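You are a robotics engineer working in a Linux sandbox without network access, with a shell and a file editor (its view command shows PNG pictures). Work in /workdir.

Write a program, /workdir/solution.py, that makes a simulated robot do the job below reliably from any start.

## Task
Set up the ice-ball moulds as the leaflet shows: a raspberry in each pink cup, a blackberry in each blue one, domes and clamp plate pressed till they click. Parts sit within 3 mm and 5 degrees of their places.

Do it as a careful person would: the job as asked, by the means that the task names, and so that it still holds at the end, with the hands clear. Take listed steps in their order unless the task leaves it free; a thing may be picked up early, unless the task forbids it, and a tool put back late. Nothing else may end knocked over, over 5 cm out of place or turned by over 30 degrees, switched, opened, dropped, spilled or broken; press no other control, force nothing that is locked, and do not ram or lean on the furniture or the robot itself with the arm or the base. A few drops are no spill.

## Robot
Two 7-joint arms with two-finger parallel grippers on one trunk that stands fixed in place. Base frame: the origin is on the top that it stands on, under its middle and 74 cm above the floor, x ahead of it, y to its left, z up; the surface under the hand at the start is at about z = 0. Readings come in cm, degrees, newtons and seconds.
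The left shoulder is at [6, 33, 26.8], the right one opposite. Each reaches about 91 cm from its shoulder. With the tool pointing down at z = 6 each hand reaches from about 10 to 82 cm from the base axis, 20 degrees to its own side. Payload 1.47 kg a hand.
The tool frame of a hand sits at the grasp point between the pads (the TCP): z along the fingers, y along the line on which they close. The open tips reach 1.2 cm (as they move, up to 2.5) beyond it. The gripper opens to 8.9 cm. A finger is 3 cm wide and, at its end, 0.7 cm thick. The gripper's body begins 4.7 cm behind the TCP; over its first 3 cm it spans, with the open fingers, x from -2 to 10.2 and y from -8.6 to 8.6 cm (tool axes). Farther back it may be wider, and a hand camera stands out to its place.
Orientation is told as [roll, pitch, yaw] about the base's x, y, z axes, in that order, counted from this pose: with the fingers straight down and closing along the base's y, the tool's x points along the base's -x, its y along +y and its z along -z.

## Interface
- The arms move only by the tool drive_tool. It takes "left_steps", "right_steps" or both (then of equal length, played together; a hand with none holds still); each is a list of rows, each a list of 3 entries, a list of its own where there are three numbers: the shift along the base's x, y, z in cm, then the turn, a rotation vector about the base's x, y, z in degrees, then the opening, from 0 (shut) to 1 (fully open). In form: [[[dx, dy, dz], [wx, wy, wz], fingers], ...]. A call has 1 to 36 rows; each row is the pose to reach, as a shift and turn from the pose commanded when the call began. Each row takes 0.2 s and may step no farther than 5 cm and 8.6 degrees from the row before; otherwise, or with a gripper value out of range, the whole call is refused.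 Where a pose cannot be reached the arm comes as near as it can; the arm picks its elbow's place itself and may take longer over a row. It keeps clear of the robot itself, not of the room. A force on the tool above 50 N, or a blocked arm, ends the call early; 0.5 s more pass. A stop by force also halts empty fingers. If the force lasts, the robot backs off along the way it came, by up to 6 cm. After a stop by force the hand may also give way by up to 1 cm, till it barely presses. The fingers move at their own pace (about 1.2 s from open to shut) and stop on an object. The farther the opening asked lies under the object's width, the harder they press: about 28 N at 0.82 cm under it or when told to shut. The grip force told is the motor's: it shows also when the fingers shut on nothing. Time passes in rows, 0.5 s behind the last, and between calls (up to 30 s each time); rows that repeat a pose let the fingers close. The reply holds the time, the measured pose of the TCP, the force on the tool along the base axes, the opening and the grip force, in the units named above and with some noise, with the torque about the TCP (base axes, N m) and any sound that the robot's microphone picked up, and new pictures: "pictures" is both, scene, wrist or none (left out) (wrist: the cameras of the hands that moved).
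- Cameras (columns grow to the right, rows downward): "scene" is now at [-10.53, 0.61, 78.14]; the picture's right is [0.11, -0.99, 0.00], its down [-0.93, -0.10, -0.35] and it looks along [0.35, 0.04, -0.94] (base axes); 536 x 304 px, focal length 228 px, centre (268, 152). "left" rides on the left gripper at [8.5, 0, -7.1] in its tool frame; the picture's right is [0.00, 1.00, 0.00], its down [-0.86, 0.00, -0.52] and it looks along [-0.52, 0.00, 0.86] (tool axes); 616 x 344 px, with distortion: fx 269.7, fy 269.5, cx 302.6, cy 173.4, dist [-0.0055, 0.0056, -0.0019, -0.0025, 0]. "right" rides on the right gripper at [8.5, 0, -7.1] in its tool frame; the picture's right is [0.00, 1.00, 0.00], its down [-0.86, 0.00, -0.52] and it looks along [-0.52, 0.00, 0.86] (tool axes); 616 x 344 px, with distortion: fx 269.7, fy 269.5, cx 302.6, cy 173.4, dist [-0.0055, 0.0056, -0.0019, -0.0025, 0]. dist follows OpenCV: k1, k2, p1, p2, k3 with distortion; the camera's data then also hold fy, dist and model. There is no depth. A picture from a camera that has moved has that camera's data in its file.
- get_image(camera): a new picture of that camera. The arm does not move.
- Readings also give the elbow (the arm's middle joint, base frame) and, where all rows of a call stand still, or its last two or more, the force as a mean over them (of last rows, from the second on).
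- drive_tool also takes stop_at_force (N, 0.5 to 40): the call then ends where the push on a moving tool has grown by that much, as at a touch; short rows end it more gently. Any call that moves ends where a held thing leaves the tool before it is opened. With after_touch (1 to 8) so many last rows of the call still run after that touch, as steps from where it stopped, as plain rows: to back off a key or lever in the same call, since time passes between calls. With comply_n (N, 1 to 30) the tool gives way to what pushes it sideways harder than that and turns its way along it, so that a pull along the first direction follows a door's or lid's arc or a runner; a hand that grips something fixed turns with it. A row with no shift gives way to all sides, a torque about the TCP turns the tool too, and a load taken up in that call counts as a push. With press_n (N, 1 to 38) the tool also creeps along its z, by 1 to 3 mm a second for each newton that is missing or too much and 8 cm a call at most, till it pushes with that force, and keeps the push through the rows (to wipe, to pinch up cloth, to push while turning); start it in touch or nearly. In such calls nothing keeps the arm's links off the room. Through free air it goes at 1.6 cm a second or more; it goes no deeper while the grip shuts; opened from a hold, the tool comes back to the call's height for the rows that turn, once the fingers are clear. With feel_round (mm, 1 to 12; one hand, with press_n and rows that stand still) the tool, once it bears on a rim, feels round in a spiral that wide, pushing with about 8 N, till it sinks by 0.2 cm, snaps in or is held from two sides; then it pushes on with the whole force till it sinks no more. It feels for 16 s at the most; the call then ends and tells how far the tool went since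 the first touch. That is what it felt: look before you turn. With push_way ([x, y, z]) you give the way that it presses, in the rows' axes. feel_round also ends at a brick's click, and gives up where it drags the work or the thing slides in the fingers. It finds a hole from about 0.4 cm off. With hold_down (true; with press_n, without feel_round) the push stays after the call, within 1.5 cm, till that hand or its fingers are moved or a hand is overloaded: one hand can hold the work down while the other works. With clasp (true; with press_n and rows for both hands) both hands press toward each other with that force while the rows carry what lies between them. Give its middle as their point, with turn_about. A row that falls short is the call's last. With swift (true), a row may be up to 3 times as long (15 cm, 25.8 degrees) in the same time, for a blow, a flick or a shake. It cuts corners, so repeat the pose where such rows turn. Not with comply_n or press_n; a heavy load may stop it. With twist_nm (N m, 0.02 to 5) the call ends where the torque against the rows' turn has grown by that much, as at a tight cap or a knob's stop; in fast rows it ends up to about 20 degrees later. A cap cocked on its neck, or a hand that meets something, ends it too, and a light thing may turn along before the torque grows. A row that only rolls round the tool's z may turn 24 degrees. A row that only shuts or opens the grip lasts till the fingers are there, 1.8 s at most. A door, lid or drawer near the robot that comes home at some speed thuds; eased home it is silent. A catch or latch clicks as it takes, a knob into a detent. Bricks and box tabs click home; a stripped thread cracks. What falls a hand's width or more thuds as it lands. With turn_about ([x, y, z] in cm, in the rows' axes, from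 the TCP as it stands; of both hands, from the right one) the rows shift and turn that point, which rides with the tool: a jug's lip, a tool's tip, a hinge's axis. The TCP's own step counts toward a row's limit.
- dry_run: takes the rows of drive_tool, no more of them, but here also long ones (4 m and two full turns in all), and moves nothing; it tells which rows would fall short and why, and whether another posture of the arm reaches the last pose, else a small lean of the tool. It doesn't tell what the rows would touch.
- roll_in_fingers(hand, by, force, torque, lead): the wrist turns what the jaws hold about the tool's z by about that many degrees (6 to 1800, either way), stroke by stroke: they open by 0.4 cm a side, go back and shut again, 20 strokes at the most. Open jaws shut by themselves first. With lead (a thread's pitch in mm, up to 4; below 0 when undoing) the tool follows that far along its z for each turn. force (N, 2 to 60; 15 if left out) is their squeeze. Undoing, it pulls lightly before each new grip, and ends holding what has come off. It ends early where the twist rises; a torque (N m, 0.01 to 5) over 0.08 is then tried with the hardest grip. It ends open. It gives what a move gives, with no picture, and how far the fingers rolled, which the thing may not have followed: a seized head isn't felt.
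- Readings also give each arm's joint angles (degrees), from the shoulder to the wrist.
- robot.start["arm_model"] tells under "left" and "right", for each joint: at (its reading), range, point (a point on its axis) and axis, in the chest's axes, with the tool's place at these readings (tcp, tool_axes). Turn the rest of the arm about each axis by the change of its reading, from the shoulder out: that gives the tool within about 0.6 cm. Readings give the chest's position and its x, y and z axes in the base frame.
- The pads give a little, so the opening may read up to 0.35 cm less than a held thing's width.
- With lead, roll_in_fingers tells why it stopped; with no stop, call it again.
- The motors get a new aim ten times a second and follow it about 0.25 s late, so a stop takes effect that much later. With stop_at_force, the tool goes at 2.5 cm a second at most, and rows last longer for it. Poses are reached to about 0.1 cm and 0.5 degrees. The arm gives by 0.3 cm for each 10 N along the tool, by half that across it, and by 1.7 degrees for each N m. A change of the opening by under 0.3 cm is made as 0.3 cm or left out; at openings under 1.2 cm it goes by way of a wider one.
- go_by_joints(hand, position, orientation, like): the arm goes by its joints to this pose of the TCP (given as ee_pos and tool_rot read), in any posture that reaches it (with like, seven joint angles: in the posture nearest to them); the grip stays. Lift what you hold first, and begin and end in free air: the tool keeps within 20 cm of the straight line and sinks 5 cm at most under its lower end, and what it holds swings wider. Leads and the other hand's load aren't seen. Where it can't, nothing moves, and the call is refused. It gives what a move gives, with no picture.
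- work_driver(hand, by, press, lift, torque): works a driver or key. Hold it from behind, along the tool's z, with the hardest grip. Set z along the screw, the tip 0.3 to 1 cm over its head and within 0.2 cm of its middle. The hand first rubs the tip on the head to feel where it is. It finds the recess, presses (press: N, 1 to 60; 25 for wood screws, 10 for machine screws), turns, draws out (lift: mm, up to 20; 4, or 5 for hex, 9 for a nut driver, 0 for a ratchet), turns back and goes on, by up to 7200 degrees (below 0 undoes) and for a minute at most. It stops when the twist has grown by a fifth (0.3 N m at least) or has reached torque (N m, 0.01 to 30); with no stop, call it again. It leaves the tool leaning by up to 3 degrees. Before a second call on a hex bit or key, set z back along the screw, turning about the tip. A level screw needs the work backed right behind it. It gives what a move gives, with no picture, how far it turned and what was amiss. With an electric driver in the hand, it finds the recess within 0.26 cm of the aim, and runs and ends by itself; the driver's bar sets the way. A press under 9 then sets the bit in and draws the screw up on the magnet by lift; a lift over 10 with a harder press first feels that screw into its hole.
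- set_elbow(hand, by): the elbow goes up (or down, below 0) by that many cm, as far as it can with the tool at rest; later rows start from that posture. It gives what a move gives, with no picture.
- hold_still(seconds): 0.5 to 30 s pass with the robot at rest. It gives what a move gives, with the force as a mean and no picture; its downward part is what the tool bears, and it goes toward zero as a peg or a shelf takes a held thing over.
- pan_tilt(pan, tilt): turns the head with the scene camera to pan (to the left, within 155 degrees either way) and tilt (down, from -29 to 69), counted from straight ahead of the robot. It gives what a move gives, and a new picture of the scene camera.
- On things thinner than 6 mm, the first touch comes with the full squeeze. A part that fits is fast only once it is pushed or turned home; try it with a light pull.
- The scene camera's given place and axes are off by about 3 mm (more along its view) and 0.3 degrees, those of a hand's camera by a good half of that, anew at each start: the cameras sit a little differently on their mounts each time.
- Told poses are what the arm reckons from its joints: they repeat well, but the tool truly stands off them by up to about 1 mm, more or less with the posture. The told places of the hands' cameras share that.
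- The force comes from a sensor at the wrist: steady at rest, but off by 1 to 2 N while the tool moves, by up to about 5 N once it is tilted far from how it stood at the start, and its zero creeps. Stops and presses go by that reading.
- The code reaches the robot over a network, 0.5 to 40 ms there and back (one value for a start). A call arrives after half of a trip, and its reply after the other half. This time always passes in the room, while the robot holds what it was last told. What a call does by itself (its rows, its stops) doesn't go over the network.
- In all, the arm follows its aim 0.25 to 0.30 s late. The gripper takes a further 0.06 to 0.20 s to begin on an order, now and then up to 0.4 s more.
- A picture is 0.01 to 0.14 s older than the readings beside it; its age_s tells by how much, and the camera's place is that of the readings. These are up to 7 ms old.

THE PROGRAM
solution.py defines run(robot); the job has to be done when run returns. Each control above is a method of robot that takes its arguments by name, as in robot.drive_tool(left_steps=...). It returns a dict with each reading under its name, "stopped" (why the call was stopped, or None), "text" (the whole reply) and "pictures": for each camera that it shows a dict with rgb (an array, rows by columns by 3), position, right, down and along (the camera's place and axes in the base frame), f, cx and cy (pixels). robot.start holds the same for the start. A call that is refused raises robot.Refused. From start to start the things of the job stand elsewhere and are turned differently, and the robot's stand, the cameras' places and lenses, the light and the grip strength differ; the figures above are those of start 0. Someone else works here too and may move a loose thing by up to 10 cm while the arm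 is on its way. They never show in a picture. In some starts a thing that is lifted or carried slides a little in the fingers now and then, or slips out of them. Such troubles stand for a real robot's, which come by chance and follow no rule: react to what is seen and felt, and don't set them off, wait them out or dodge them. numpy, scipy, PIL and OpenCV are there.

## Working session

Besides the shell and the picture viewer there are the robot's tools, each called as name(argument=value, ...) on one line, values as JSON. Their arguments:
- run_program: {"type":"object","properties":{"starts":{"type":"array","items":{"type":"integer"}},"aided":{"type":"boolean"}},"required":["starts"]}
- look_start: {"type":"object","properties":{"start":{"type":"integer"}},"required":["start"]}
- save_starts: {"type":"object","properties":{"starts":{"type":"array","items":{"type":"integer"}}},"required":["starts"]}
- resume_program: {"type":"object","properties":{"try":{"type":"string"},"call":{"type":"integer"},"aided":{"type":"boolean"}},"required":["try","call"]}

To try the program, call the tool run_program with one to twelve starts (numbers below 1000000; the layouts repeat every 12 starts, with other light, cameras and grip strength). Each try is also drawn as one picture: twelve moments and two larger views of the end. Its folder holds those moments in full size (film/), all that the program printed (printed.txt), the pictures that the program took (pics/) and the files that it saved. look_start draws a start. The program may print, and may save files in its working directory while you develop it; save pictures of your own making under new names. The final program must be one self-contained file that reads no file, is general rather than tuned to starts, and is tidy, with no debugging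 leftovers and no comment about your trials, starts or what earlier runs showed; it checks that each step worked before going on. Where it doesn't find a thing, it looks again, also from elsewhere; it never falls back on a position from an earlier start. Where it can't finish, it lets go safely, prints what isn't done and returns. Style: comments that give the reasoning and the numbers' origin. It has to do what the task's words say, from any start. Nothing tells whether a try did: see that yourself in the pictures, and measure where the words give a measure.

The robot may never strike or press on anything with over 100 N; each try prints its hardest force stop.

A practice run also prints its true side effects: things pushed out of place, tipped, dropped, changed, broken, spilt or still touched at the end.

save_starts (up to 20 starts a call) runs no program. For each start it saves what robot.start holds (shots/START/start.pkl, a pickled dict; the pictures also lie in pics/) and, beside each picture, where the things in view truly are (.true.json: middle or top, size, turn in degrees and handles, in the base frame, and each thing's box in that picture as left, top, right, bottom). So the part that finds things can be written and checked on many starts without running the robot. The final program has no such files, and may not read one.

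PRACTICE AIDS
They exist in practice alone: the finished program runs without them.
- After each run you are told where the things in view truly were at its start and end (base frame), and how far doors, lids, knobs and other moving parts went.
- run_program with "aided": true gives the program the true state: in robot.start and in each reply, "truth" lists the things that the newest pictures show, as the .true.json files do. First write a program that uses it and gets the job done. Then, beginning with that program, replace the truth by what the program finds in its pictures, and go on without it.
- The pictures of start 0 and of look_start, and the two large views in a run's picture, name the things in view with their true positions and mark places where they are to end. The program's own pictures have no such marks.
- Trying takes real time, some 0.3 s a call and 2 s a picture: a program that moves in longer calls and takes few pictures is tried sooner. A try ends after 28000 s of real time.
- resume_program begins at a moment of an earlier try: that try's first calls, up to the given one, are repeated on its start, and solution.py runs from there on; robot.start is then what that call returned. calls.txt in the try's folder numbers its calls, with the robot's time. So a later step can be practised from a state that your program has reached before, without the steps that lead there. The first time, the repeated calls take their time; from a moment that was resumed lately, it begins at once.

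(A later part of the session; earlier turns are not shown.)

```bash
cd /workdir; cat src/d_see.py src/e_body.py
```

```text
# ---------------------------------------------------------------------------------------------
# Seeing.  Colours are taken as log ratios and relative to the table's wood, which removes the
# light's and the camera's cast and most of the shadows.

def finger_hulls(width):
    """Corner points of the convex pieces that make up the two fingers, in the tool frame."""
    y, z = width / 2, tip_reach(width)
    pieces = [lattice((-1.5, 1.5), (y, y + 0.75), (z, z - 1.6)),
              lattice((-1.5, 1.5), (y, y + 1.3), (z - 1.5, z - 4.4)),
              np.vstack([lattice((-1.2, 1.2), (y, y + 1.7), (z - 3.6,)),
                         lattice((-1.2, 1.2), (y + 0.3, y + 4.2), (z - 6.8,))])]
    return pieces + [piece * (1, -1, 1) for piece in pieces]


def ball_hull(ball, eye):
    across = np.linalg.svd((ball[:3] - eye)[None])[2][1:]
    return ball[:3] + circle(ball[3], 0, 12)[:, :2] @ across


def behind(points, eye, drums):
    """Which points the drums hide from the eye."""
    if not len(drums):
        return np.zeros(len(points), bool)
    drums, ray = np.array(drums), points - eye
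    centre, flat = drums[:, :2] - eye[:2], (ray[:, :2] ** 2).sum(-1)[:, None] + 1e-9
    nearest = ray[:, :2] @ centre.T / flat
    half = (drums[:, 2] ** 2 - (centre ** 2).sum(-1)) / flat + nearest ** 2
    reach = np.sqrt(np.maximum(half, 0))
    levels = (drums[:, 3:].T[:, None] - eye[2]) / ray[:, 2:]
    enters = np.maximum(nearest - reach, levels.min(0))
    leaves = np.minimum(nearest + reach, levels.max(0))
    return ((half > 0) & (enters < leaves) & (enters < 1) & (leaves > 0)).any(-1)


class View:
    """A picture with its camera.  `mount` is the camera's true shift and turn in its own axes."""

    def __init__(self, picture, mount):
        self.rgb = picture['rgb'].astype(np.float32)
        self.size = np.array(self.rgb.shape[1::-1])
        self.told = (np.array(picture['position']),
                     np.array([picture[axis] for axis in ('right', 'down', 'along')]).T)
        self.focal = np.array([picture['f'], picture.get('fy', picture['f'])])
        self.centre = np.array([picture['cx'], picture['cy']])
        self.distortion = np.array(picture.get('dist', np.zeros(5)))
        self.remount(mount)
        # What the camera's told pose is good for, on the table: the head's is far off and coarser.
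        self.error = 0.05 if np.any(mount) else 0.25 if 'dist' in picture else 0.7
        self.cover = np.full(self.rgb.shape[:2], np.inf, np.float32)
        # For edges: lightness and two colour differences, to be divided by the light around.
        smooth = cv2.GaussianBlur(self.rgb, (0, 0), 0.7)
        self.tones = smooth @ np.float32([[1 / 3, 1, -0.7], [1 / 3, -1, -0.7], [1 / 3, 0, 1.4]])
        self.light = cv2.GaussianBlur(self.tones[..., 0], (0, 0), 4) + 25
        dy, dx = np.gradient(cv2.GaussianBlur(self.tones, (0, 0), 1.2), axis=(0, 1))
        self.slopes = np.dstack([(a * b).sum(-1) / self.light ** 2
                                 for a, b in ((dx, dx), (dx, dy), (dy, dy))])
        self.logs = np.log(smooth + 6)
        self.tint, self.colours = {}, {}

    def remount(self, mount):
        self.eye = self.told[0] + self.told[1] @ mount[:3]
        self.axes = self.told[1] @ turned(mount[3:])

    def project(self, points):
        local = (points - self.eye) @ self.axes
        x, y = (np.clip(local[..., k] / np.maximum(local[..., 2], 0.05), -3, 3) for k in (0, 1))
        k1, k2, p1, p2, k3 = self.distortion
        r = np.minimum(x * x + y * y, 2.5)   # the lens's formula holds only within the picture
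        swell = 1 + r * (k1 + r * (k2 + r * k3))
        return np.stack([x * swell + 2 * p1 * x * y + p2 * (r + 2 * x * x),
                         y * swell + 2 * p2 * x * y + p1 * (r + 2 * y * y)],
                        -1) * self.focal + self.centre

    def scale(self, point):
        """Pixels per cm at a point."""
        return self.focal[0] / length(point - self.eye)

    def hide(self, hulls, wholly=False):
        """Notes where convex bodies cover what lies behind them, or wholly, the picture."""
        for hull in hulls:
            if ((hull - self.eye) @ self.axes[:, 2]).max() > 1:
                mask = np.zeros(self.cover.shape, np.uint8)
                corners = cv2.convexHull(np.int32(np.round(self.project(hull))))
                cv2.fillConvexPoly(mask, corners, 1)
                cv2.polylines(mask, [corners], True, 1, 4)
                near = 0 if wholly else length(hull - self.eye).min()
                np.minimum(self.cover, near, out=self.cover, where=mask > 0)

    def sample(self, image, pixels):
        column, row = (np.clip(pixels[..., k] + 0.5, 0, self.size[k] - 1).astype(int)
                       for k in (0, 1))
        return image[row, column]

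    def shows(self, points, pixels=None):
        """Which points lie in the picture and are not covered."""
        pixels = self.project(points) if pixels is None else pixels
        return (((pixels > 3) & (pixels < self.size - 4)).all(-1)
                & (self.sample(self.cover, pixels) > length(points - self.eye)))

    def tell_colours(self, ground):
        """Soft masks of the colours, given points that lie mostly on bare wood."""
        tint = self.logs[..., ::2] - self.logs[..., 1:2]   # red and blue against green
        # Under neutral light the wood is at (0.26, -0.33); casts move it by up to 0.1.
        wood = np.array([0.26, -0.33])
        seen = self.sample(tint, self.project(ground[self.shows(ground)]))
        for within in (0.2, 0.1):
            near = seen[length(seen - wood) < within]
            if len(near) > 30:
                wood = np.median(near, 0)
        red, blue = np.moveaxis(tint - wood.astype(np.float32), -1, 0)
        # From there, white is at (-0.25, 0.28), a dome (-0.18, 0.21), pink (0.22, 0.42),
        # blue (-0.4, 0.75), teal (-0.9, 0.22) and a raspberry (0.9, 0.38).
        self.tint = {'red': red, 'blue': blue}
        pale, warm = 0.75 * blue - 0.66 * red, 0.75 * red + 0.66 * blue
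        grey = ramp(np.abs(warm), 0.24, 0.14)
        self.colours = {
            'wood': ramp(np.hypot(red, blue), 0.2, 0.1),
            'pale': ramp(pale, 0.07, 0.24) * ramp(pale, 0.65, 0.5) * grey,
            'pink': ramp(warm, 0.14, 0.3) * ramp(red, -0.02, 0.1) * ramp(red, 0.95, 0.75),
            'blue': ramp(blue + warm, 0.38, 0.62) * ramp(red, 0.06, -0.04),
            'teal': ramp(red, -0.38, -0.55) * ramp(blue, 0.6, 0.45),
            'red': ramp(red - 0.6 * blue, 0.05, 0.4) * ramp(red, 0.15, 0.4)}
        # The tray is whiter than the glare on the wood, and may hold cups.
        self.colours['tray'] = np.maximum.reduce([self.colours['pale'] * ramp(pale, 0.15, 0.28),
                                                  self.colours['pink'], self.colours['blue']])
        # Black is what is much darker than the brightest around it, and has no colour.
        light = self.logs[..., 0]
        reach = int(np.clip(3 * self.scale(self.eye * (1, 1, 0)), 9, 75)) | 1
        around = cv2.morphologyEx(light, cv2.MORPH_CLOSE, np.ones((reach, reach), np.uint8))
        self.colours['black'] = (ramp(around - light, 0.3, 0.7) * ramp(red, 0.3, 0.1)
                                 * ramp(pale, 0.7, 0.55) * ramp(pale, 0.02, 0.12))

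    def share(self, colour, points):
        """How much of the colour the points show, and which of them show at all."""
        pixels = self.project(points)
        return self.sample(self.colours[colour], pixels), self.shows(points, pixels)


COLOURS = {'tray': 'tray', 'pink cup': 'pink', 'blue cup': 'blue', 'raspberry': 'red',
           'blackberry': 'black', 'dome': 'pale', 'clamp plate': 'teal'}


class Room:
    """What stands fast: the leaflet on its easel, the table, and the wall behind it."""

    # The leaflet is an A3 sheet that leans back at 62 degrees; easel and all, it is 19.3 deep.
    HALF_WIDTH, DEPTH, HEIGHT, LEAN = 21.0, 19.3, 26.5, rz(90.0) @ ry(-62.0)[:, 0]
    TABLE = np.array([120.0, 85.0])

    def __init__(self):
        # Both frames have x to the right and y to the back as one faces the leaflet.  They start
        # at the middle of the leaflet's foot and at the table's back right corner.
        self.leaflet = self.table = None
        self.ground = lattice(np.arange(0, 50, 1.5), np.arange(-30, 30, 1.5), [0])

    def leaflet_hull(self):
        top = self.LEAN * self.HEIGHT / self.LEAN[2]
        profile = np.array([(0, -0.5, 0), top - (0, 0.5, 0), top + (0, 1, 0), (0, self.DEPTH, 0)])
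        corners = np.vstack([profile + (s * self.HALF_WIDTH, 0, 0) for s in (1, -1)])
        return self.leaflet[0] + corners @ self.leaflet[1].T

    def gaps(self, points):
        """Distances to the leaflet, the wall and whatever stands on the table next to ours."""
        x, y, z = np.moveaxis((points - self.leaflet[0]) @ self.leaflet[1], -1, 0)
        sides = np.stack([np.abs(x) - self.HALF_WIDTH, y - self.DEPTH, z - self.HEIGHT,
                          z * self.LEAN[1] - y * self.LEAN[2]])
        # The leaflet's place is known to a centimetre; the wall stands 2 behind the table.
        leaflet = np.maximum(sides.max(0), length(np.maximum(sides[[0, 3]], 0).T).T) - 1.0
        x, y, z = np.moveaxis((points - self.table[0]) @ self.table[1], -1, 0)
        beside = np.maximum.reduce([12 - x, z - self.HEIGHT - 2, 62 - length(points[..., :2])])
        return np.minimum.reduce([leaflet, -y - 1.0, beside])

    def find_leaflet(self, views):
        """Fits the three teal plates printed on the leaflet, its margins and the wood before it."""
        def on_face(spots):
            return spots[:, :1] * (1, 0, 0) + spots[:, 1:] * self.LEAN

        plates = np.vstack([np.vstack([circle(radius, 0, 8)[:, :2], (0, 0)]) + (x, y) for x, y, radius
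                            in ((-15, 8.5, 1.5), (-2.8, 9.8, 2.5), (12.3, 7, 3))])
        margins = np.vstack([lattice(np.arange(-19, 20, 3.8), (1.4, 15.5)),
                             lattice((-20, -10, 5.5, 19.5), (4, 8, 11)),
                             lattice((-20, 19.5), (18, 23, 28))])
        marks = (('teal', on_face(plates), 1.0), ('pale', on_face(margins), 0.7),
                 ('wood', lattice(np.arange(-20, 21, 5), [-1.2], [0]), 0.3))

        def scores(poses):
            total = 0
            for colour, spots, weight in marks:
                points = (spots @ rz(-poses[:, 2]) + (poses * (1, 1, 0))[:, None]).astype(np.float32)
                shares, shown = np.moveaxis([view.share(colour, points) for view in views], 1, 0)
                # A spot that no picture shows counts as a poor match.
                match = ((shares * shown).sum(0) + 0.03) / (shown.sum(0) + 0.1)
                total = total + weight * match.mean(-1)
            return total

        # Its foot is within reach and it faces the robot, give or take 60 degrees.
        poses = lattice(np.arange(10, 85, 2.5), np.arange(-65, 66, 2.5), np.arange(-60, 61, 8.0))
        poses[:, 2] += heading(poses) - 90
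        for step, keep in ((1.0, 12), (0.5, 2), (0.25, 1)):
            best = poses[np.argsort(-scores(poses))[:keep]]
            poses = (best[:, None] + step * lattice(*[range(-2, 3)] * 3) * (1, 1, 2)).reshape(-1, 3)
        found = scores(poses)
        if found.max() > 1.35:
            self.leaflet = (poses[found.argmax()] * (1, 1, 0), rz(poses[found.argmax(), 2]))
        return found.max() > 1.35

    def find_table(self, views):
        """Finds the back and right edges, where the wood gives way to wall and grey table."""
        cells = lattice(np.arange(-60, 120.0), np.arange(-110, 110.0), [0]).reshape(180, 220, 3)
        points, outward = [], []
        for view in views:
            wood, shown = view.share('wood', cells)
            slope = np.dstack(np.gradient(cv2.GaussianBlur(wood, (5, 5), 1.2)))
            border = (cv2.erode(np.uint8(shown), np.ones((5, 5))) > 0) & (length(slope) > 0.15)
            points.append(cells[border] - self.leaflet[0])
            outward.append(-slope[border])
        points, outward = np.vstack(points), np.vstack(outward)

        def edge(normal, least, most):
            """The length and distance of the longest straight border that faces that way."""
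            facing = outward @ normal[:2]
            weights = facing * ramp(facing / length(outward), 0.96, 0.995)
            bins = np.histogram(points @ normal, np.arange(least - 1.25, most, 0.5), weights=weights)[0]
            lengths = np.convolve(bins, np.ones(5), 'valid')
            return lengths.max(), least + lengths.argmax() / 2

        turns = self.leaflet[1] @ rz(np.arange(-40, 40.1, 1))
        edges = np.array([[edge(axes[:, 0], 15, 110), edge(axes[:, 1], 18, 50)] for axes in turns])
        best = edges[..., 0].sum(-1).argmax()
        (side_length, side), (back_length, back) = edges[best]
        if back_length < 8:
            return False
        if side_length < 5:   # until that edge shows, the leaflet is taken to stand in the middle
            side = self.TABLE[0] / 2
        self.table = (self.leaflet[0] + turns[best] @ (side, back, 0), turns[best])
        self.ground = self.grid(1.5).reshape(-1, 3)
        return True

    def grid(self, step, z=0, beyond=0):
        """Points over the whole table top, in rows and columns."""
        x, y = (np.arange(-size - beyond, beyond, step) for size in self.TABLE)
        points = self.table[0] + lattice(x, y, [z]) @ self.table[1].T
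        return np.float32(points).reshape(len(x), len(y), 3)

    def on_table(self, points):
        local = ((points - self.table[0]) @ self.table[1])[..., :2]
        return ((local < -1) & (local > 1 - self.TABLE)).all(-1)


def spots(view, room, kind):
    """Places on the table where a disc of the part's size shows its colour and a ring does not."""
    height, inner, near, far = SHAPES[kind].spot
    step = 0.25 if inner < 2 else 0.5
    grid = room.grid(step, height, far)
    colour, shown = view.share(COLOURS[kind], grid)
    # Seen flatter than 25 degrees, parts smear too much to be told.
    shown = np.float32(shown & (length(grid - view.eye) < 2.4 * (view.eye[2] - height)))
    span = np.arange(-int(far / step), int(far / step) + 1) * step
    radius = np.hypot(span[:, None], span)
    means = []
    for kernel, least in ((radius <= inner, 0.5), ((radius >= near) & (radius <= far), 0.25)):
        kernel = np.float32(kernel / kernel.sum())
        total, seen = (cv2.filter2D(image, -1, kernel, borderType=cv2.BORDER_CONSTANT)
                       for image in (colour * shown, shown))
        means.append(np.where(seen > least, total / np.maximum(seen, 0.1), np.nan))
    scores = cv2.GaussianBlur(np.nan_to_num(means[0] * (1 - means[1]) ** 2), (0, 0), 1.5)
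    peaks = (scores == maximum_filter(scores, int(2 * inner / step) | 1)) & (scores > 0.2)
    places = grid[peaks][np.argsort(-scores[peaks])] * (1, 1, 0)
    return [place for place in places if room.on_table(place)][:3 + 2 * COUNTS[kind]]


def match(view, thing, rounds=3):
    """Centres a part's silhouette on its colour.

    Returns the part with its score: how well the colour fills the silhouette and keeps out of a
    band round it.  Returns None where too little of it shows.
    """
    for step in range(rounds + 1):
        hulls = thing.hulls()
        middle = np.vstack(hulls).mean(0)
        centre, pixels = view.project(middle), [view.project(hull) for hull in hulls]
        blur, band = 0.8, 2 + 0.12 * thing.shape.spot[1] * view.scale(middle)
        # All is done in a window of 80 pixels round the part, whatever its size in the picture.
        zoom = 38 / (np.abs(np.vstack(pixels) - centre).max() + blur + band)
        window = np.c_[zoom * np.eye(2), 40 - zoom * centre]
        colour, cover = (cv2.warpAffine(image, window, (80, 80), flags=how) for image, how in
                         ((view.colours[COLOURS[thing.kind]], cv2.INTER_LINEAR),
                          (view.cover, cv2.INTER_NEAREST)))
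        shown = cover > length(middle - view.eye)
        inside = np.zeros((80, 80), np.uint8)
        for corners in pixels:
            corners = np.int32(np.round(16 * (40 + zoom * (corners - centre))))
            cv2.fillConvexPoly(inside, cv2.convexHull(corners), 1, shift=4)
        away = cv2.distanceTransform(1 - inside, cv2.DIST_L2, 3) / zoom
        inside, around = inside > 0, (away > blur) & (away < blur + band)
        if shown[inside].mean() < 0.55 or shown[around].mean() < 0.3:
            return None
        weights = colour * shown * (away < blur + band)
        if step == rounds or weights.sum() < 20:
            break
        cells = lattice(range(80), range(80))[:, ::-1]
        shift = weights.ravel() @ cells / weights.sum() - cells[(inside & shown).ravel()].mean(0)
        slopes = view.project(middle + 0.1 * np.eye(3)[:2]) - centre
        thing = thing.moved(thing.place + np.r_[0.1 * np.linalg.solve(slopes.T, shift / zoom), 0])
    score = colour[inside & shown].mean() * (1 - colour[around & shown].mean()) ** 2
    # About a pixel and a half of error, more if seen flat or in part.
    flat = length(middle - view.eye) / (view.eye[2] - middle[2])
    doubt = (view.error + 1.5 * flat / view.scale(middle)
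             + 0.6 * thing.shape.spot[1] * (~shown[inside]).mean())
    return Thing(thing.kind, thing.place, thing.axes, score, doubt)


def candidates(view, room, kind):
    """What looks like parts of one kind on the table in this picture, the clearest first."""
    found = []
    for place in spots(view, room, kind):
        place[2] = DISH_FLOOR * (SHAPES[kind] is BERRY)
        yaws = np.arange(0, 90, 11.25) if SHAPES[kind].slab else [0.0]
        tries = [match(view, Thing(kind, place, rz(yaw))) for yaw in yaws]
        best = max(filter(None, tries), key=lambda thing: thing.score, default=None)
        if best and best.score > 0.42 and all(
                length(best.place - other.place) > SHAPES[kind].spot[1] for other in found):
            found.append(best)
    return sorted(found, key=lambda thing: -thing.score)


def visible_edges(view, things):
    """The things' edge points, and directions, that the things themselves do not hide."""
    outlines = [thing.outline(view.eye) for thing in things]
    points, along = (np.vstack(part) for part in zip(*outlines))
    free = ~behind(points, view.eye, drums_of(things, 'solids'))
    return points[free], along[free]


def fit(view, things, blockers, freedoms):
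    """Moves a rigid group of things until its edges lie on those in the picture.

    Each freedom is a shift and a turn (six numbers) about the first thing's place, as large as
    the search is to be wide.  Returns the first thing and the share of the edges that was found.
    """
    pivot, freedoms = things[0].place, np.array(freedoms, float)
    points, along = visible_edges(view, things)

    def moved(amounts):
        change = amounts @ freedoms
        return (points - pivot) @ turned(change[3:]).T + pivot + change[:3]

    def open_to_view(where):
        return view.shows(where) & ~behind(where, view.eye, blockers)

    # A coarse search first, in steps of two pixels or so, on a blurred picture.
    amounts, shown = np.zeros(len(freedoms)), open_to_view(points)
    if shown.sum() < 25:
        return things[0], 0.0
    some = np.flatnonzero(shown)[::1 + shown.sum() // 150]
    pixels, normals = edge_normals(view, points[some], along[some])
    slides = np.array([view.project(moved(0.1 * unit)[some]) - pixels
                       for unit in np.eye(len(freedoms))]) * 10
    counts = np.clip(length(slides).mean(-1) / 2, 2, 25 if len(freedoms) < 3 else 12).astype(int)
    trials = lattice(*[np.linspace(-1, 1, 2 * count + 1) for count in counts])
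    changes = trials @ freedoms
    at = view.project(points[some] + changes[:, None, :3]
                      + np.cross(np.radians(changes[:, None, 3:]), points[some] - pivot))
    xx, xy, yy = np.moveaxis(view.sample(view.slopes, at), -1, 0)
    across = np.sqrt(np.maximum(0, xx * normals[:, 0] ** 2 + yy * normals[:, 1] ** 2
                                + 2 * xy * normals[:, 0] * normals[:, 1]))
    amounts = trials[(across / (across + 0.03)).mean(-1).argmax()]

    for window in (3.0, 2.0, 1.5):
        shown = open_to_view(moved(amounts))
        targets, normals, weights = edges_near(view, moved(amounts)[shown], along[shown], window)

        def misses(amounts):
            return ((view.project(moved(amounts)[shown]) - targets) * normals).sum(-1)

        # The last terms keep a freedom that the picture does not fix where it was.
        amounts = least_squares(lambda a: np.r_[weights * misses(a), 0.3 * a], amounts,
                                loss='cauchy', f_scale=0.5).x
    change = amounts @ freedoms
    found = (weights * (np.abs(misses(amounts)) < 1)).sum() / max(len(weights), 25)
    return things[0].moved(pivot + change[:3], turned(change[3:]) @ things[0].axes), found


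def edge_normals(view, points, along):
    pixels = view.project(points)
    way = view.project(points + 0.02 * along) - pixels
    return pixels, way[:, ::-1] * (1, -1) / (length(way)[:, None] + 1e-9)


def edges_near(view, points, along, window):
    """For each model point: the pixel of the edge next to it, its normal, and a weight."""
    pixels, normals = edge_normals(view, points, along)
    offsets = np.arange(-window - 0.75, window + 0.76, 0.25)
    columns, rows = np.moveaxis(pixels[:, None] + offsets[:, None] * normals[:, None], -1, 0)
    tones = np.stack([map_coordinates(view.tones[..., k], [rows, columns], order=1, mode='nearest')
                      for k in range(3)], -1)
    slope = length(tones[:, 6:] - tones[:, :-6]) / 1.5 / view.sample(view.light, pixels)[:, None]
    before, middle, after = slope[:, :-2], slope[:, 1:-1], slope[:, 2:]
    offsets = offsets[4:-4]
    peaks = np.where((middle >= before) & (middle > after), middle, 0)
    best = (np.arange(len(points)), (peaks / (1 + (offsets / window) ** 2)).argmax(-1))
    bend = np.minimum(before[best] - 2 * middle[best] + after[best], -1e-9)
    shift = offsets[best[1]] + 0.25 * np.clip((before[best] - after[best]) / bend / 2, -1, 1)
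    # The wood's grain and the picture's noise change by about 2 % of the light in a pixel.
    return pixels + shift[:, None] * normals, normals, ramp(peaks[best], 0.012, 0.035)


def level_freedoms(span, turn=0):
    """Shifts along the table, and a turn about the vertical if one is given."""
    return [(span, 0, 0, 0, 0, 0), (0, span, 0, 0, 0, 0)] + [(0, 0, 0, 0, 0, turn)] * bool(turn)


def calibrate(views, things):
    """The mount that makes pictures of the same things, from several sides, agree."""
    pivot, found = things[0].place, []
    for view in views:
        seen, share = fit(view, things, [], level_freedoms(0.6, 2))
        if share > 0.35:
            points, along = visible_edges(view, things)
            turn = seen.axes @ things[0].axes.T
            shown = view.shows((points - pivot) @ turn.T + seen.place)
            points, along = points[shown] - pivot, along[shown]
            found.append((view, points, *edges_near(view, points @ turn.T + seen.place, along, 2.0)))
    if len(found) < 3:
        return None

    def misses(unknowns):
        mount, shift, turn = unknowns[:6], np.r_[unknowns[6:8], 0], rz(unknowns[8])
        result = [mount / 0.17]   # a hand camera is off by about 1.7 mm and 0.17 degrees
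        for view, points, targets, normals, weights in found:
            view.remount(mount)
            pixels = view.project(points @ turn.T + pivot + shift)
            miss = ((pixels - targets) * normals).sum(-1)
            result.append(weights * miss / np.sqrt(1 + (miss / 0.7) ** 2 * robust))
        return np.concatenate(result)

    unknowns = np.zeros(9)
    for robust in (0.1, 1):   # stray edges are discounted only once the rest is close
        unknowns = least_squares(misses, unknowns).x
    return unknowns[:6]


# ---------------------------------------------------------------------------------------------
# The robot: readings, short straight moves, moves by the joints, and pictures.

class Body:

    def __init__(self, robot):
        self.robot, self.readings = robot, robot.start
        self.arms = {hand: Arm(robot.start, hand) for hand in HANDS}
        self.asked = {hand: self.width(hand) for hand in HANDS}
        self.mounts = {camera: np.zeros(6) for camera in HANDS + ('scene',)}
        self.clicks = 0

    def note(self, reply):
        self.readings = reply
        self.clicks += any(sound in str(reply.get('heard')) for sound in ('snap', 'click'))
        return reply

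    def pose(self, hand):
        angles = Rotation.from_euler('xyz', self.readings[hand + '_tool_rot'], degrees=True)
        return np.array(self.readings[hand + '_ee_pos']), angles.as_matrix() @ FINGERS_DOWN

    def joints(self, hand):
        return np.array(self.readings[hand + '_joint angles'])

    def width(self, hand):
        return self.readings[hand + '_gripper_width']

    def squeeze(self, hand):
        return self.readings[hand + '_finger_force']

    def force(self, hand):
        return np.array(self.readings[hand + '_ft_force'])

    def drive(self, hand, place=None, axes=None, width=None, rest=0, step=2.5, **options):
        """Goes straight to a pose, `step` in a row, and rests there for so many rows.

        Returns why the call was stopped, or None.
        """
        here, now = self.pose(hand)
        shift = np.zeros(3) if place is None else place - here
        turn = Rotation.from_matrix(np.eye(3) if axes is None else axes @ now.T)
        turn = turn.as_rotvec(degrees=True)
        if width is not None:
            self.asked[hand] = width
        opening = float(np.clip(self.asked[hand] / FULL_WIDTH, 0, 1))
        count = int(min(max(length(shift) / step, length(turn) / 6), 28)) + 1
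        rows = [[(share * shift).tolist(), (share * turn).tolist(), opening]
                for share in np.minimum(np.arange(1, count + rest + 1) / count, 1)]
        try:
            return self.note(self.robot.drive_tool(**{hand + '_steps': rows}, **options))['stopped']
        except self.robot.Refused as refusal:
            raise Trouble(f'a move of the {hand} hand was refused: {refusal}') from refusal

    def swing(self, hand, goal):
        """Goes along the straight joint line to a posture.  Returns False if it is refused."""
        arm = self.arms[hand]
        line = np.linspace(self.joints(hand), goal, 17)
        places, axes = arm.tool(line)
        # The robot takes such a move only if the tool neither strays nor sinks much.
        strays = length(places - np.linspace(places[0], places[-1], 17)).max()
        sinks = places[[0, -1], 2].min() - places[:, 2].min()
        if strays > 15 or sinks > 3.5:
            return self.swing(hand, line[8]) and self.swing(hand, goal)
        angles = Rotation.from_matrix(axes[-1] @ FINGERS_DOWN).as_euler('xyz', degrees=True)
        try:
            reply = self.robot.go_by_joints(hand=hand, position=places[-1].tolist(),
                                            orientation=angles.tolist(), like=goal.tolist())
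        except self.robot.Refused:
            return False
        if self.note(reply)['stopped']:
            raise Trouble(f'the {hand} arm was stopped on its way: {reply["stopped"]}')
        return True

    def view(self, camera, room):
        """The camera's picture of the last reply, with robot and leaflet marked as cover."""
        view = View(self.readings['pictures'][camera], self.mounts[camera])
        hulls = [drum_hull(drum) for drum in MAST[:-1]]
        for hand, arm in self.arms.items():
            place, axes = self.pose(hand)
            balls = arm.balls(self.joints(hand), self.width(hand)) + (0, 0, 0, 0.8)
            if hand == camera:   # of its own hand, a camera sees only the fingers
                balls = balls[:sum(map(len, arm.links[:5]))]
            hulls += [ball_hull(ball, view.eye) for ball in balls]
            hulls += [place + hull @ axes.T for hull in finger_hulls(self.width(hand))]
            hulls += [drum_hull(drum) for drum in arm.foot]
        view.hide(hulls + ([room.leaflet_hull()] if room.leaflet else []))
        view.tell_colours(room.ground)
        return view
```

```bash
cd /workdir; cat src/f_map.py src/g_job.py
```

```text
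# ---------------------------------------------------------------------------------------------
# What is where.  Things may be moved at any time, so every picture corrects the map.

TRAY_SURE = 0.5   # the share of its edges that has to show for the tray to count as seen


class Map:

    def __init__(self):
        self.room = Room()
        self.tray = None
        self.laid = []    # the parts that are set up, with poses in the tray's frame
        self.loose = []

    def seated(self, part):
        """A part with its pose in the tray's frame, as it stands in the base frame."""
        return part.moved(self.tray.place + self.tray.axes @ part.place, self.tray.axes @ part.axes)

    def stack(self):
        """The tray and all that is in it."""
        return [self.tray] + [self.seated(part) for part in self.laid] if self.tray else []

    def edged_stack(self):
        """The stack's parts whose edges can be fitted; a dome hides the rim of its cup."""
        return [thing for thing in self.stack() if thing.shape in (TRAY, CUP, PLATE)]

    def obstacles(self, but=None):
        return [drum + (0, 0, min(thing.doubt, 1.5), 0, 0) for thing in self.stack() + self.loose
                if thing is not but for drum in thing.drums('drums')]

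    def of_kind(self, kind):
        return [thing for thing in self.loose if thing.kind == kind]

    def missing(self):
        kinds = [thing.kind for thing in self.stack() + self.loose]
        return [kind for kind, count in COUNTS.items() if kinds.count(kind) < count]

    def fit_tray(self, view, guess, span, turn):
        """The tray's pose near a guess, by its edges and those of what is in it."""
        known, self.tray = self.tray, guess
        things, domes = self.edged_stack(), [t for t in self.stack() if t.shape is DOME]
        self.tray = known
        tray, share = fit(view, things, drums_of(domes), level_freedoms(span, turn))
        tray.doubt = view.error + 0.4 / view.scale(tray.place)
        return tray, share

    def track_tray(self, view):
        """Follows the tray; returns whether this picture showed it."""
        if self.tray:
            tray, share = self.fit_tray(view, self.tray, 0.7 + self.tray.doubt, 3)
            if share > TRAY_SURE:
                # A poorer look counts only if it tells that the tray has moved.
                if (tray.doubt < self.tray.doubt + 0.01 or view.scale(tray.place) > 11
                        or length(tray.place - self.tray.place) > 0.3 + 2 * tray.doubt):
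                    self.tray = tray
                return True
        # It has been moved, or is not in the picture.  Square as it is, it is taken to have turned
        # least; at first, to face as the leaflet does.
        facing = self.tray.yaw if self.tray else heading(self.room.leaflet[1][:, 0])
        guesses = candidates(view, self.room, 'tray')
        fits = [self.fit_tray(view, guess.moved(guess.place, rz(
            facing + wrapped(guess.yaw - facing, 90))), 2.0, 9) for guess in guesses[:2]]
        tray, share = max(fits, key=lambda result: result[1], default=(None, 0))
        if share > TRAY_SURE + 0.15:
            self.tray = tray
            return True
        if self.tray:
            wood, shown = view.share('wood', self.tray.place + circle(5, 1.4))
            if (wood * shown).mean() > 0.4:
                self.tray.doubt = 10.0
        return False

    def notice(self, view):
        """Adds the loose things that a picture shows, and drops those that it shows to be gone."""
        view.hide(hulls_of(self.stack()), wholly=True)
        kept = []
        for thing in self.loose:
            there = match(view, thing, 0)
            others = drums_of(other for other in self.loose if other is not thing)
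            middle = thing.place + thing.shape.spot[0] * UP
            if (not there or there.score > 0.15 or there.doubt > max(0.6, thing.doubt)
                    or behind(middle[None], view.eye, others)[0]):
                kept.append(thing)
        self.loose = kept
        # Big things come first: each hides its patch of the picture from the search for the next.
        for kind in ('clamp plate', 'pink cup', 'blue cup', 'raspberry', 'blackberry', 'dome'):
            if sum(part.kind == kind for part in self.laid) == COUNTS[kind]:
                continue
            for new in candidates(view, self.room, kind):
                view.hide(new.hulls(), wholly=True)
                rivals = [old for old in self.loose if length((old.place - new.place)[:2])
                          < max(old.shape.spot[1], new.shape.spot[1], 2.2)]
                if any(old.doubt < new.doubt and length(old.place - new.place) < 2 * new.doubt + 0.3
                       or old.shape.spot[1] > new.shape.spot[1] for old in rivals):
                    continue
                self.loose = [old for old in self.loose if old not in rivals] + [new]


# ---------------------------------------------------------------------------------------------
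# Getting about and looking round.

CRUISE = 8.0     # on long moves, hand and load stay above the tallest thing, a dome in its cup
RISE = 9.3       # how high a part is lifted, and from where it is looked at: CRUISE and margins
TOUCH = 4.0      # the force that ends an approach: above the sensor's 2 N of error while moving


class Scout:
    """Moves the arms through free air and keeps the map up to date."""

    def __init__(self, robot):
        self.robot, self.body, self.map = robot, Body(robot), Map()
        self.random = np.random.default_rng(0)
        self.parked = {hand: False for hand in HANDS}
        self.refused = {hand: [] for hand in HANDS}
        self.first_views = []

    def space(self, hand, width, drums=None, load=(), floor=CRUISE, shunned=(), alone=False):
        """The hand's free room; `alone` supposes that the other arm has been parked."""
        body, other = self.body, HANDS[hand == 'left']
        posture = self.park_posture(other) if alone else body.joints(other)
        drums = (self.map.obstacles() if drums is None else drums) + [
            drum for arm in body.arms.values() for drum in arm.foot]
        return Space(body.arms[hand], body.arms[other].balls(posture, body.width(other)),
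                     self.map.room, drums, width, load, floor, shunned)

    def go(self, hand, goal, **more):
        """Takes the arm to a posture, round all that is known to be in the way."""
        body = self.body
        self.parked[hand] = False
        for _ in range(8):
            if travel(body.joints(hand), goal) < 1:
                return
            path = self.space(hand, body.width(hand), **more).route(
                body.joints(hand), goal, self.random, self.refused[hand])
            if path is None:
                break
            for posture in path:
                if not body.swing(hand, posture):
                    self.refused[hand].append((body.joints(hand), posture))
                    break
                # The arm may end in a somewhat different posture; the rest is then planned anew.
                if posture is not path[-1] and travel(body.joints(hand), posture) > 6:
                    break
            else:
                return
        raise Trouble(f'no free way was found for the {hand} arm')

    def park_posture(self, hand):
        """Hand high and turned away from the other arm, as far as the wall allows."""
        if self.parked[hand]:
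            return self.body.joints(hand)
        arm = self.body.arms[hand]
        outward = np.arange(-20, 131, 5.0)
        postures = np.tile([0, -22, 0, 112, 0, 90, 0.0], (len(outward), 1))
        postures[:, 0] = outward * np.sign(arm.shoulder[1]) * arm.sign[0]
        balls = [arm.balls(posture, FULL_WIDTH) for posture in postures]
        gaps = np.array([(self.map.room.gaps(b[:, :3]) - b[:, 3]).min() for b in balls])
        return postures[(np.abs(outward - 65) + 300 * ramp(gaps, 7, 0)).argmin()]

    def park(self, hand):
        if not self.parked[hand]:
            self.go(hand, self.park_posture(hand), floor=CRUISE + 4)
            self.parked[hand] = True

    def take(self, hand):
        """Makes room for this hand."""
        self.park(HANDS[hand == 'left'])

    def picture(self, hand):
        """A picture from the hand at rest; the extra row lets the arm settle first."""
        self.body.drive(hand, pictures='wrist')
        return self.body.view(hand, self.map.room)

    def head_picture(self, pan, tilt):
        self.body.note(self.robot.pan_tilt(pan=pan, tilt=tilt))
        return self.body.view('scene', self.map.room)

    def look(self, view):
        """Takes a picture into the map; returns whether it showed the tray."""
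        tray_seen = self.map.track_tray(view)
        self.map.notice(view)
        return tray_seen

    def find_room(self):
        """Finds leaflet and table before any long move, turning the head until both are seen."""
        body, room = self.body, self.map.room
        views = [body.view(camera, room) for camera in ('scene',) + HANDS]
        # Straight up is free: the hands start before the leaflet, which leans away from them.
        for hand in HANDS:
            place = body.pose(hand)[0]
            if place[2] < room.HEIGHT + 7:
                body.drive(hand, np.r_[place[:2], room.HEIGHT + 7])
        for pan, tilt in ((0, 62), (30, 55), (-30, 55), (0, 45), (60, 55), (-60, 55)):
            views.append(self.head_picture(pan, tilt))
            if room.find_leaflet(views):
                for view in views:
                    view.hide([room.leaflet_hull()])
                    view.tell_colours(room.ground)
                if room.find_table(views):
                    self.first_views = views
                    return
        raise Trouble('the leaflet and the table were not found')

    def lookouts(self, hand, cells):
        """Postures from which the hand's camera looks down on the table, and what each sees."""
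        arm, room = self.body.arms[hand], self.map.room
        places = np.repeat(room.grid(12, 29).reshape(-1, 3), 4, 0)
        yaws = heading(places - arm.shoulder) + np.resize([180, 90, -90, 180], len(places))
        # At a tilt of 31 degrees the camera looks straight down; at 0, back towards the arm.
        postures, index = arm.postures(places, tool_axes(yaws, np.resize([31, 31, 31, 0], len(yaws))))
        good = (arm.strain(postures) < 1.2) & (
            self.space(hand, FULL_WIDTH, alone=True).slack(postures) > 2)
        postures = postures[good][np.unique(index[good], return_index=True)[1]]
        screens = MAST + [(*other.shoulder[:2], 7, 0, 35) for other in self.body.arms.values()] + [
            (*(room.leaflet[0] + room.leaflet[1] @ (x, 12, 0))[:2], 8, 0, 24) for x in (-14, 0, 14)]
        sights = []
        for place, axes in zip(*arm.tool(postures)):
            # The camera's place and axes on the tool; fingers fill the lowest third of its picture.
            eye = place + axes @ (8.5, 0, -7.1)
            right, down, along = np.array([(0, 1, 0), (-0.86, 0, -0.52), (-0.52, 0, 0.86)]) @ (
                (cells - eye) @ axes).T
            sights.append((np.abs(right) < along) & (down > -0.52 * along) & (down < 0.15 * along)
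                          & (length(cells - eye) < 62) & ~behind(cells, eye, screens))
        return [(hand, posture, sight) for posture, sight in zip(postures, sights)]

    def survey(self, enough):
        """Looks over the table, each time from where most is new, until `enough` says so."""
        room = self.map.room
        cells = room.grid(3, 1.5).reshape(-1, 3)
        beyond_leaflet = ((cells - room.leaflet[0]) @ room.leaflet[1])[:, :2]
        # What no camera has seen counts most; the head's camera misses berries and domes at times.
        worth = np.where((np.abs(beyond_leaflet[:, 0]) < 24) & (beyond_leaflet[:, 1] > -2), 0, 1.0)
        worth *= room.on_table(cells) * (1.2 - ramp(length(cells), 30, 100))

        def take_in(view, left):
            seen = np.all([view.shows(cells + step) for step in circle(3, 0, 4)], 0)
            worth[seen & (length(cells - view.eye) < (65 if left < 0.2 else 120))] *= left
            self.look(view)

        take_in(self.head_picture(0, 66), 0.3)
        lookouts = [lookout for hand in HANDS for lookout in self.lookouts(hand, cells)]
        for _ in range(14):
            if not lookouts or enough(worth):
                break
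            gains = [worth[sight].sum() / (1 + travel(self.body.joints(hand), posture) / 400)
                     for hand, posture, sight in lookouts]
            hand, posture, sight = lookouts.pop(np.argmax(gains))
            try:
                self.take(hand)
                self.body.drive(hand, width=FULL_WIDTH)
                self.go(hand, posture, floor=CRUISE + 4)
            except Trouble:
                continue
            worth[sight] *= 0.7
            take_in(self.picture(hand), 0.1)

    def find_all(self):
        room = self.map.room
        self.find_room()
        for view in self.first_views:
            self.look(view)
        for hand in sorted(HANDS, key=lambda hand: abs(self.body.pose(hand)[0][1]), reverse=True):
            self.park(hand)
        # With the arms out of the way, more of the table's edges and of the leaflet shows.
        views = [self.head_picture(pan, 58) for pan in (25, -25)]
        room.find_table(self.first_views + views)
        for view in views:
            self.look(view)
        self.survey(lambda worth: not self.map.missing())

    def find(self, kind):
        """Searches the table for a part that is not where it was."""
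        def found(_):
            return self.map.tray and self.map.tray.doubt < 2 and (
                kind == 'tray' or self.map.of_kind(kind))

        if not found(None):
            self.survey(found)
        if not found(None):
            raise Trouble(f'no {kind} is to be seen')

    def calibrate(self, hand):
        """Finds how the hand's camera really sits, from pictures of the tray on several sides."""
        body, arm = self.body, self.body.arms[hand]
        self.take(hand)
        body.drive(hand, width=FULL_WIDTH)
        views, yaws = [], np.arange(0, 360, 15.0)
        for roll, tilt, away in ((-100, 0, 19), (-35, 20, 28), (30, 0, 19), (100, 0, 22)):
            axes = tool_axes(yaws, 0 * yaws + tilt)
            # The camera aims 4 beyond the tray's middle, to keep the tray clear of the fingers.
            places = self.map.tray.place - axes @ (np.array([-0.52, 0, 0.86]) * away + (12.5, 0, -7.1))
            postures = arm.postures(places + 3 * UP, axes)[0]
            costs = (arm.strain(postures * [1, 1, 1, 1, 1, 1, 0]) + np.abs(postures[:, 6] - roll) / 25
                     + 50 * ramp(self.space(hand, FULL_WIDTH).slack(postures), 1.5, 0.5))
            if len(costs) and costs.min() < 8:
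                self.go(hand, postures[costs.argmin()])
                view = self.picture(hand)
                before = self.map.tray.place
< truncated lines 299-364 >
... stations from which the work did not succeed

    # ----------------------------------------------------------------------------- planning

    def stations(self, hand, space, places, axes, away):
        """Stations for the poses, each `away` from its pose, the best first."""
        arm = self.body.arms[hand]
        outer, index = arm.postures(places + away, axes)
        inner, reached = arm.solve(outer, places[index], axes[index])
        good = reached & (travel(outer, inner) < 50)
        outer, inner, index = outer[good], inner[good], index[good]
        slack = space.slack(np.stack([outer, (outer + inner) / 2, inner])).min(0)
        costs = arm.strain(inner) + 4 * ramp(slack, 2, 0) ** 2
        for who, posture in self.failed:
            costs += 4 * (who == hand) * ramp(travel(outer, posture), 45, 15)
        return [Station(costs[k], outer[k], places[index[k]], axes[index[k]])
                for k in np.argsort(costs) if slack[k] > 0]

    def grip_space(self, hand, thing):
        return self.space(hand, thing.shape.gape, self.map.obstacles(but=thing), floor=-9, alone=True)

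    def grips(self, hand, thing, tilt):
        """Stations from which the hand can come down on a part along its fingers."""
        # A plate is taken square to its sides, so that the camera looks over a side.
        yaws = thing.yaw + np.arange(0, 360, 15.0)
        offsets, axes = grip_pose(thing.shape, yaws, 0 * yaws + tilt)
        found = self.stations(hand, self.grip_space(hand, thing), thing.place + offsets, axes,
                              RISE * axes[..., 2] / axes[:, 2:, 2])
        if tilt:   # the part then leaves on a slant, and must not meet its neighbours
            others = self.map.obstacles(but=thing) + MAST
            found = [station for station in found if drum_gaps(
                np.vstack(thing.hulls())[:, None] + np.outer(
                    np.arange(1, RISE), station.axes[:, 2] / station.axes[2, 2]), others).min() > 0.3]
        for station in found:
            station.cost += abs(tilt) / 12 + travel(self.body.joints(hand), station.posture) / 250
            if thing.shape.slab:
                station.cost += abs(wrapped(heading(station.axes[:, 1]) - thing.yaw, 90)) / 45
        return found

    def release_place(self, seat):
        """Where a part is let go.  Fingers do not fit into a cup, so they stay above its rim."""
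        if seat.shape is BERRY:
            return np.r_[seat.place[:2], CUP_RIM + 0.15 - BERRY.tips]
        return seat.place

    def settings(self, hand, held, seat, start):
        """Stations from which the held part can be lowered onto its seat."""
        turns = np.arange(0, 360, 90.0 if held.shape.slab else 15.0)
        places, axes = carrying_pose(held, self.release_place(seat), seat.axes @ rz(turns))
        # What lies under the seat, and the flat of the tray, cannot meet the fingers.
        drums = [drum for drum in self.map.obstacles()
                 if length(drum[:2] - seat.place[:2]) > 2 and drum[4] > seat.place[2] + held.shape.tips - 0.3]
        space = self.space(hand, held.shape.width + 1.3, drums, floor=-9, alone=True)
        away = np.tile((RISE - self.release_place(seat)[2]) * UP, (len(turns), 1))
        found = self.stations(hand, space, places, axes, away)
        for station in found:
            station.cost += travel(start, station.posture) / 250
            # From beyond the tray's middle, the post would hide the seat from the camera.
            outward = (seat.place - self.map.tray.place)[:2] / 6.08
            station.cost += 2.5 * ramp(outward @ station.axes[:2, 0], 0.3, -0.9) * (length(outward) > 0.5)
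        return sorted(found, key=lambda station: station.cost)

    def choose(self, seat):
        """The part, hand and grip with which picking up and setting down are easiest."""
        best, settings = (np.inf, None), {}
        for tilt in TILTS:
            for thing in self.map.of_kind(seat.kind):
                for hand in HANDS:
                    base = (2 * (1 - thing.score) + thing.doubt + 1.5 * (hand != self.hand)
                            + 1.5 * (not self.body.mounts[hand].any()))
                    if base + abs(tilt) / 12 > best[0]:
                        continue
                    for grip in self.grips(hand, thing, tilt)[:12]:
                        held = in_frame(thing, grip.place, grip.axes)
                        key = (hand, tilt, thing.shape.slab and round(heading(grip.axes[:, 1]) - thing.yaw) % 90)
                        if key not in settings:
                            settings[key] = self.settings(hand, held, seat, grip.posture)[:1]
                        for setting in settings[key]:
                            if base + grip.cost + setting.cost < best[0]:
                                best = (base + grip.cost + setting.cost, (hand, thing, grip))
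        if best[1] is None:
            raise Trouble(f'no hand can bring a {seat.kind} to its place')
        return best[1]

    # ----------------------------------------------------------------------------- short moves

    def lower(self, place, axes=None, force=TOUCH, **options):
        """Goes to a pose and stops at a touch; returns whether there was one."""
        if self.way_out is None:
            self.way_out = self.body.pose(self.hand)
        return self.body.drive(self.hand, place, axes, step=0.5, stop_at_force=force, **options)

    def rise(self):
        """Goes back up the way that the hand came down."""
        if self.way_out is not None:
            (place, _), self.way_out = self.way_out, None
            self.body.drive(self.hand, place, step=1.5)

    def check_hold(self):
        """Raises Trouble if the fingers have closed further than the part would let them."""
        body, shape = self.body, self.held.shape
        if shape is BERRY:
            holds = body.squeeze(self.hand) > 0.8 and body.width(self.hand) > body.asked[self.hand] + 0.03
        else:
            holds = abs(body.width(self.hand) - shape.width) < 0.3
        if not holds:
            kind, self.held = self.held.kind, None
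            raise Trouble(f'the {kind} is not in the fingers')

    # ----------------------------------------------------------------------------- picking up

    def pinpoint(self, view, thing, span):
        """The part's exact pose in a close picture, or None if it is not there."""
        if thing.shape is BERRY:
            found = match(view, thing, 4)
            return found if found and found.score > 0.4 and length(found.place - thing.place) < span else None
        others = drums_of([other for other in self.map.stack() + self.map.loose if other is not thing], 'solids')
        found, share = fit(view, [thing], others, level_freedoms(span, 7 * span * bool(thing.shape.slab)))
        return found if share > 0.5 else None

    def pick(self, seat):
        body = self.body
        hand, thing, grip = self.choose(seat)
        self.hand, shape = hand, thing.shape
        if not body.mounts[hand].any():
            self.calibrate(hand)
        self.take(hand)
        body.drive(hand, width=shape.gape)
        self.failed.append((hand, grip.posture))
        self.go(hand, grip.posture)

        # From above: is it still there, and is there room for the fingers?
        view = self.picture(hand)
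        cover = view.cover.copy()
        self.look(view)
        view.cover = cover
        near = [other for other in self.map.of_kind(thing.kind) if length(other.place - thing.place) < 2.2]
        if not near:
            self.failed.pop()
            raise Trouble(f'the {thing.kind} is not where it was seen')
        part = self.pinpoint(view, near[0], 1.0)
        if not part:
            self.map.loose.remove(near[0])
            raise Trouble(f'what was taken for a {thing.kind} does not look like one from close by')
        near[0].place, near[0].axes = part.place, part.axes
        shift = rz(wrapped(part.yaw - thing.yaw, 90) * bool(shape.slab))
        place, axes = part.place + shift @ (grip.place - thing.place), shift @ grip.axes
        above = place + RISE * axes[:, 2] / axes[2, 2]
        line, reached = body.arms[hand].solve(np.tile(body.joints(hand), (4, 1)), np.linspace(above, place, 4), axes)
        if not reached.all() or self.grip_space(hand, near[0]).slack(line).min() < -0.3:
            raise Trouble(f'there is no room for the hand at the {thing.kind}')
        body.drive(hand, above, axes)
        if self.lower(place, axes):
            raise Trouble(f'the hand was stopped on its way down to the {thing.kind}')

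        # With the fingers round it: is it between them?
        part = self.pinpoint(self.picture(hand), near[0], 0.8)
        if not part or length(part.place - near[0].place) > 0.5:
            raise Trouble(f'the {thing.kind} is not between the fingers')
        self.origin = part
        self.map.loose.remove(near[0])
        # A berry gives: 2 mm under its width is about 3 N, and 7 N would dent it.
        body.drive(hand, width=2.0 if shape is BERRY else shape.width - 0.9, rest=3)
        self.held = in_frame(part, *body.pose(hand))
        self.check_hold()
        if shape is not BERRY:
            self.measure_held(self.picture(hand))
        self.rise()
        self.check_hold()
        self.failed.pop()

    def measure_held(self, view):
        """Measures how the part sits in the fingers."""
        pose = self.body.pose(self.hand)
        part = from_frame(self.held, *pose)
        found, share = fit(view, [part], [], level_freedoms(0.5, 3 * bool(part.shape.slab)))
        if share > 0.4:
            self.held = in_frame(found, *pose)

    # ----------------------------------------------------------------------------- setting down

    def aim(self, part):
        """Looks at the held part and the tray; returns the part's seat and the tool's pose there."""
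        view = self.picture(self.hand)
        self.check_hold()
        if part.shape is not BERRY:
            self.measure_held(view)
        now = from_frame(self.held, *self.body.pose(self.hand))
        view.hide(now.hulls(), wholly=True)
        if not self.map.track_tray(view):
            raise Trouble('the tray is not to be seen under the hand')
        seat = self.map.seated(part)
        turn = wrapped(now.yaw - seat.yaw, 90) if part.shape.slab else 0
        return seat, carrying_pose(self.held, self.release_place(seat), rz(now.yaw - turn))

    def set_down(self, part):
        body, hand, shape = self.body, self.hand, part.shape
        seat = self.map.seated(part)
        found = self.settings(hand, self.held, seat, body.joints(hand))
        if not found:
            raise Trouble(f'the {hand} hand cannot bring the {part.kind} to its place')
        self.failed.append((hand, found[0].posture))
        # A berry is not carried over the other cups: from a wrong one it could not be taken back.
        shunned = [(*cup.place[:2], 2.2, 0, 99) for cup in self.map.stack() if shape is BERRY
                   and cup.shape is CUP and length((cup.place - seat.place)[:2]) > 2]
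        self.go(hand, found[0].posture, load=load_balls(self.held), shunned=shunned)
        aimed, (place, axes) = self.aim(part)
        if length(aimed.place - seat.place) > 1.5:
            self.failed.pop()
            raise Trouble('the tray has been moved')
        height = self.release_place(seat)[2]
        body.drive(hand, place + (RISE - height) * UP, axes)

        # It is aimed again from just above the rim, or the spouts, that it has to pass.
        hover = {CUP: 1.9, BERRY: 0, DOME: 1.5, PLATE: 2.5}[shape]
        clicks = body.clicks
        for _ in range(3):
            if self.lower(place + hover * UP, axes):
                raise Trouble(f'the {part.kind} met something above its place')
            seat, (place, axes) = self.aim(part)
            if length(seat.place - aimed.place) > 0.8:
                raise Trouble('the tray has been moved')
            self.lower(place + hover * UP, axes)
            if shape is BERRY:
                break
            touched = self.lower(place - 0.25 * UP, axes)
            if touched and body.pose(hand)[0][2] < place[2] + 0.3:
                break
        else:
            raise Trouble(f'the {part.kind} does not go down into its place')
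        if shape in (DOME, PLATE):
            self.press(clicks)

        self.check_hold()
        body.drive(hand, width=shape.width + (0.8 if shape is BERRY else 1.3), rest=2)
        self.held = None
        self.failed.pop()
        self.map.laid.append(part)
        self.rise()
        body.drive(hand, width=FULL_WIDTH)
        self.look(self.picture(hand))

    def press(self, clicks):
        """Presses the held part straight down, ever harder, until it clicks."""
        body, hand = self.body, self.hand
        unloaded = body.force(hand)
        for force in (10, 16, 22, 28, 33, 38, 38):
            if body.clicks > clicks:
                return
            # Under load the arm bends sideways, 0.015 for each newton, and would drag the tray.
            sideways = (body.force(hand) - unloaded) * (1, 1, 0)
            body.drive(hand, body.pose(hand)[0] + 0.015 * sideways, rest=4, press_n=force,
                       push_way=[0, 0, -1])
        if body.clicks == clicks:
            raise Trouble(f'the {self.held.kind} did not click')

    # ----------------------------------------------------------------------------- the steps

    def bring(self, part):
        """Does one step of the leaflet, starting over where something goes wrong."""
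        for _ in range(8):
            try:
                if not self.held:
                    self.find(part.kind)
                    self.pick(self.map.seated(part))
                self.set_down(part)
                return
            except Trouble as trouble:
                print(f'{part.kind}: {trouble}')
                if self.held:
                    try:
                        self.check_hold()
                    except Trouble:
                        pass
                self.rise()
        raise Trouble(f'the {part.kind} could not be put in its place')

    def work(self):
        self.find_all()
        for part in STEPS:
            self.bring(part)
        for hand in HANDS:
            self.park(hand)


def leaflet_steps():
    """The parts in the leaflet's order, with their poses in the tray's frame.

    Seen from before the leaflet, pink is far right and near left, blue on the other diagonal.
    """
    layers = ((('pink cup', 'blue cup'), WELL_FLOOR), (('raspberry', 'blackberry'), BERRY_SEAT),
              (('dome', 'dome'), DOME_SEAT))
    return [Thing(kinds[well % 2], np.r_[WELLS[well], z]) for kinds, z in layers
            for well in range(4)] + [Thing('clamp plate', PLATE_SEAT * UP)]


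STEPS = leaflet_steps()


def run(robot):
    job = Job(robot)
    try:
        job.work()
    except Trouble as trouble:
        print(f'Stopped: {trouble}')
```

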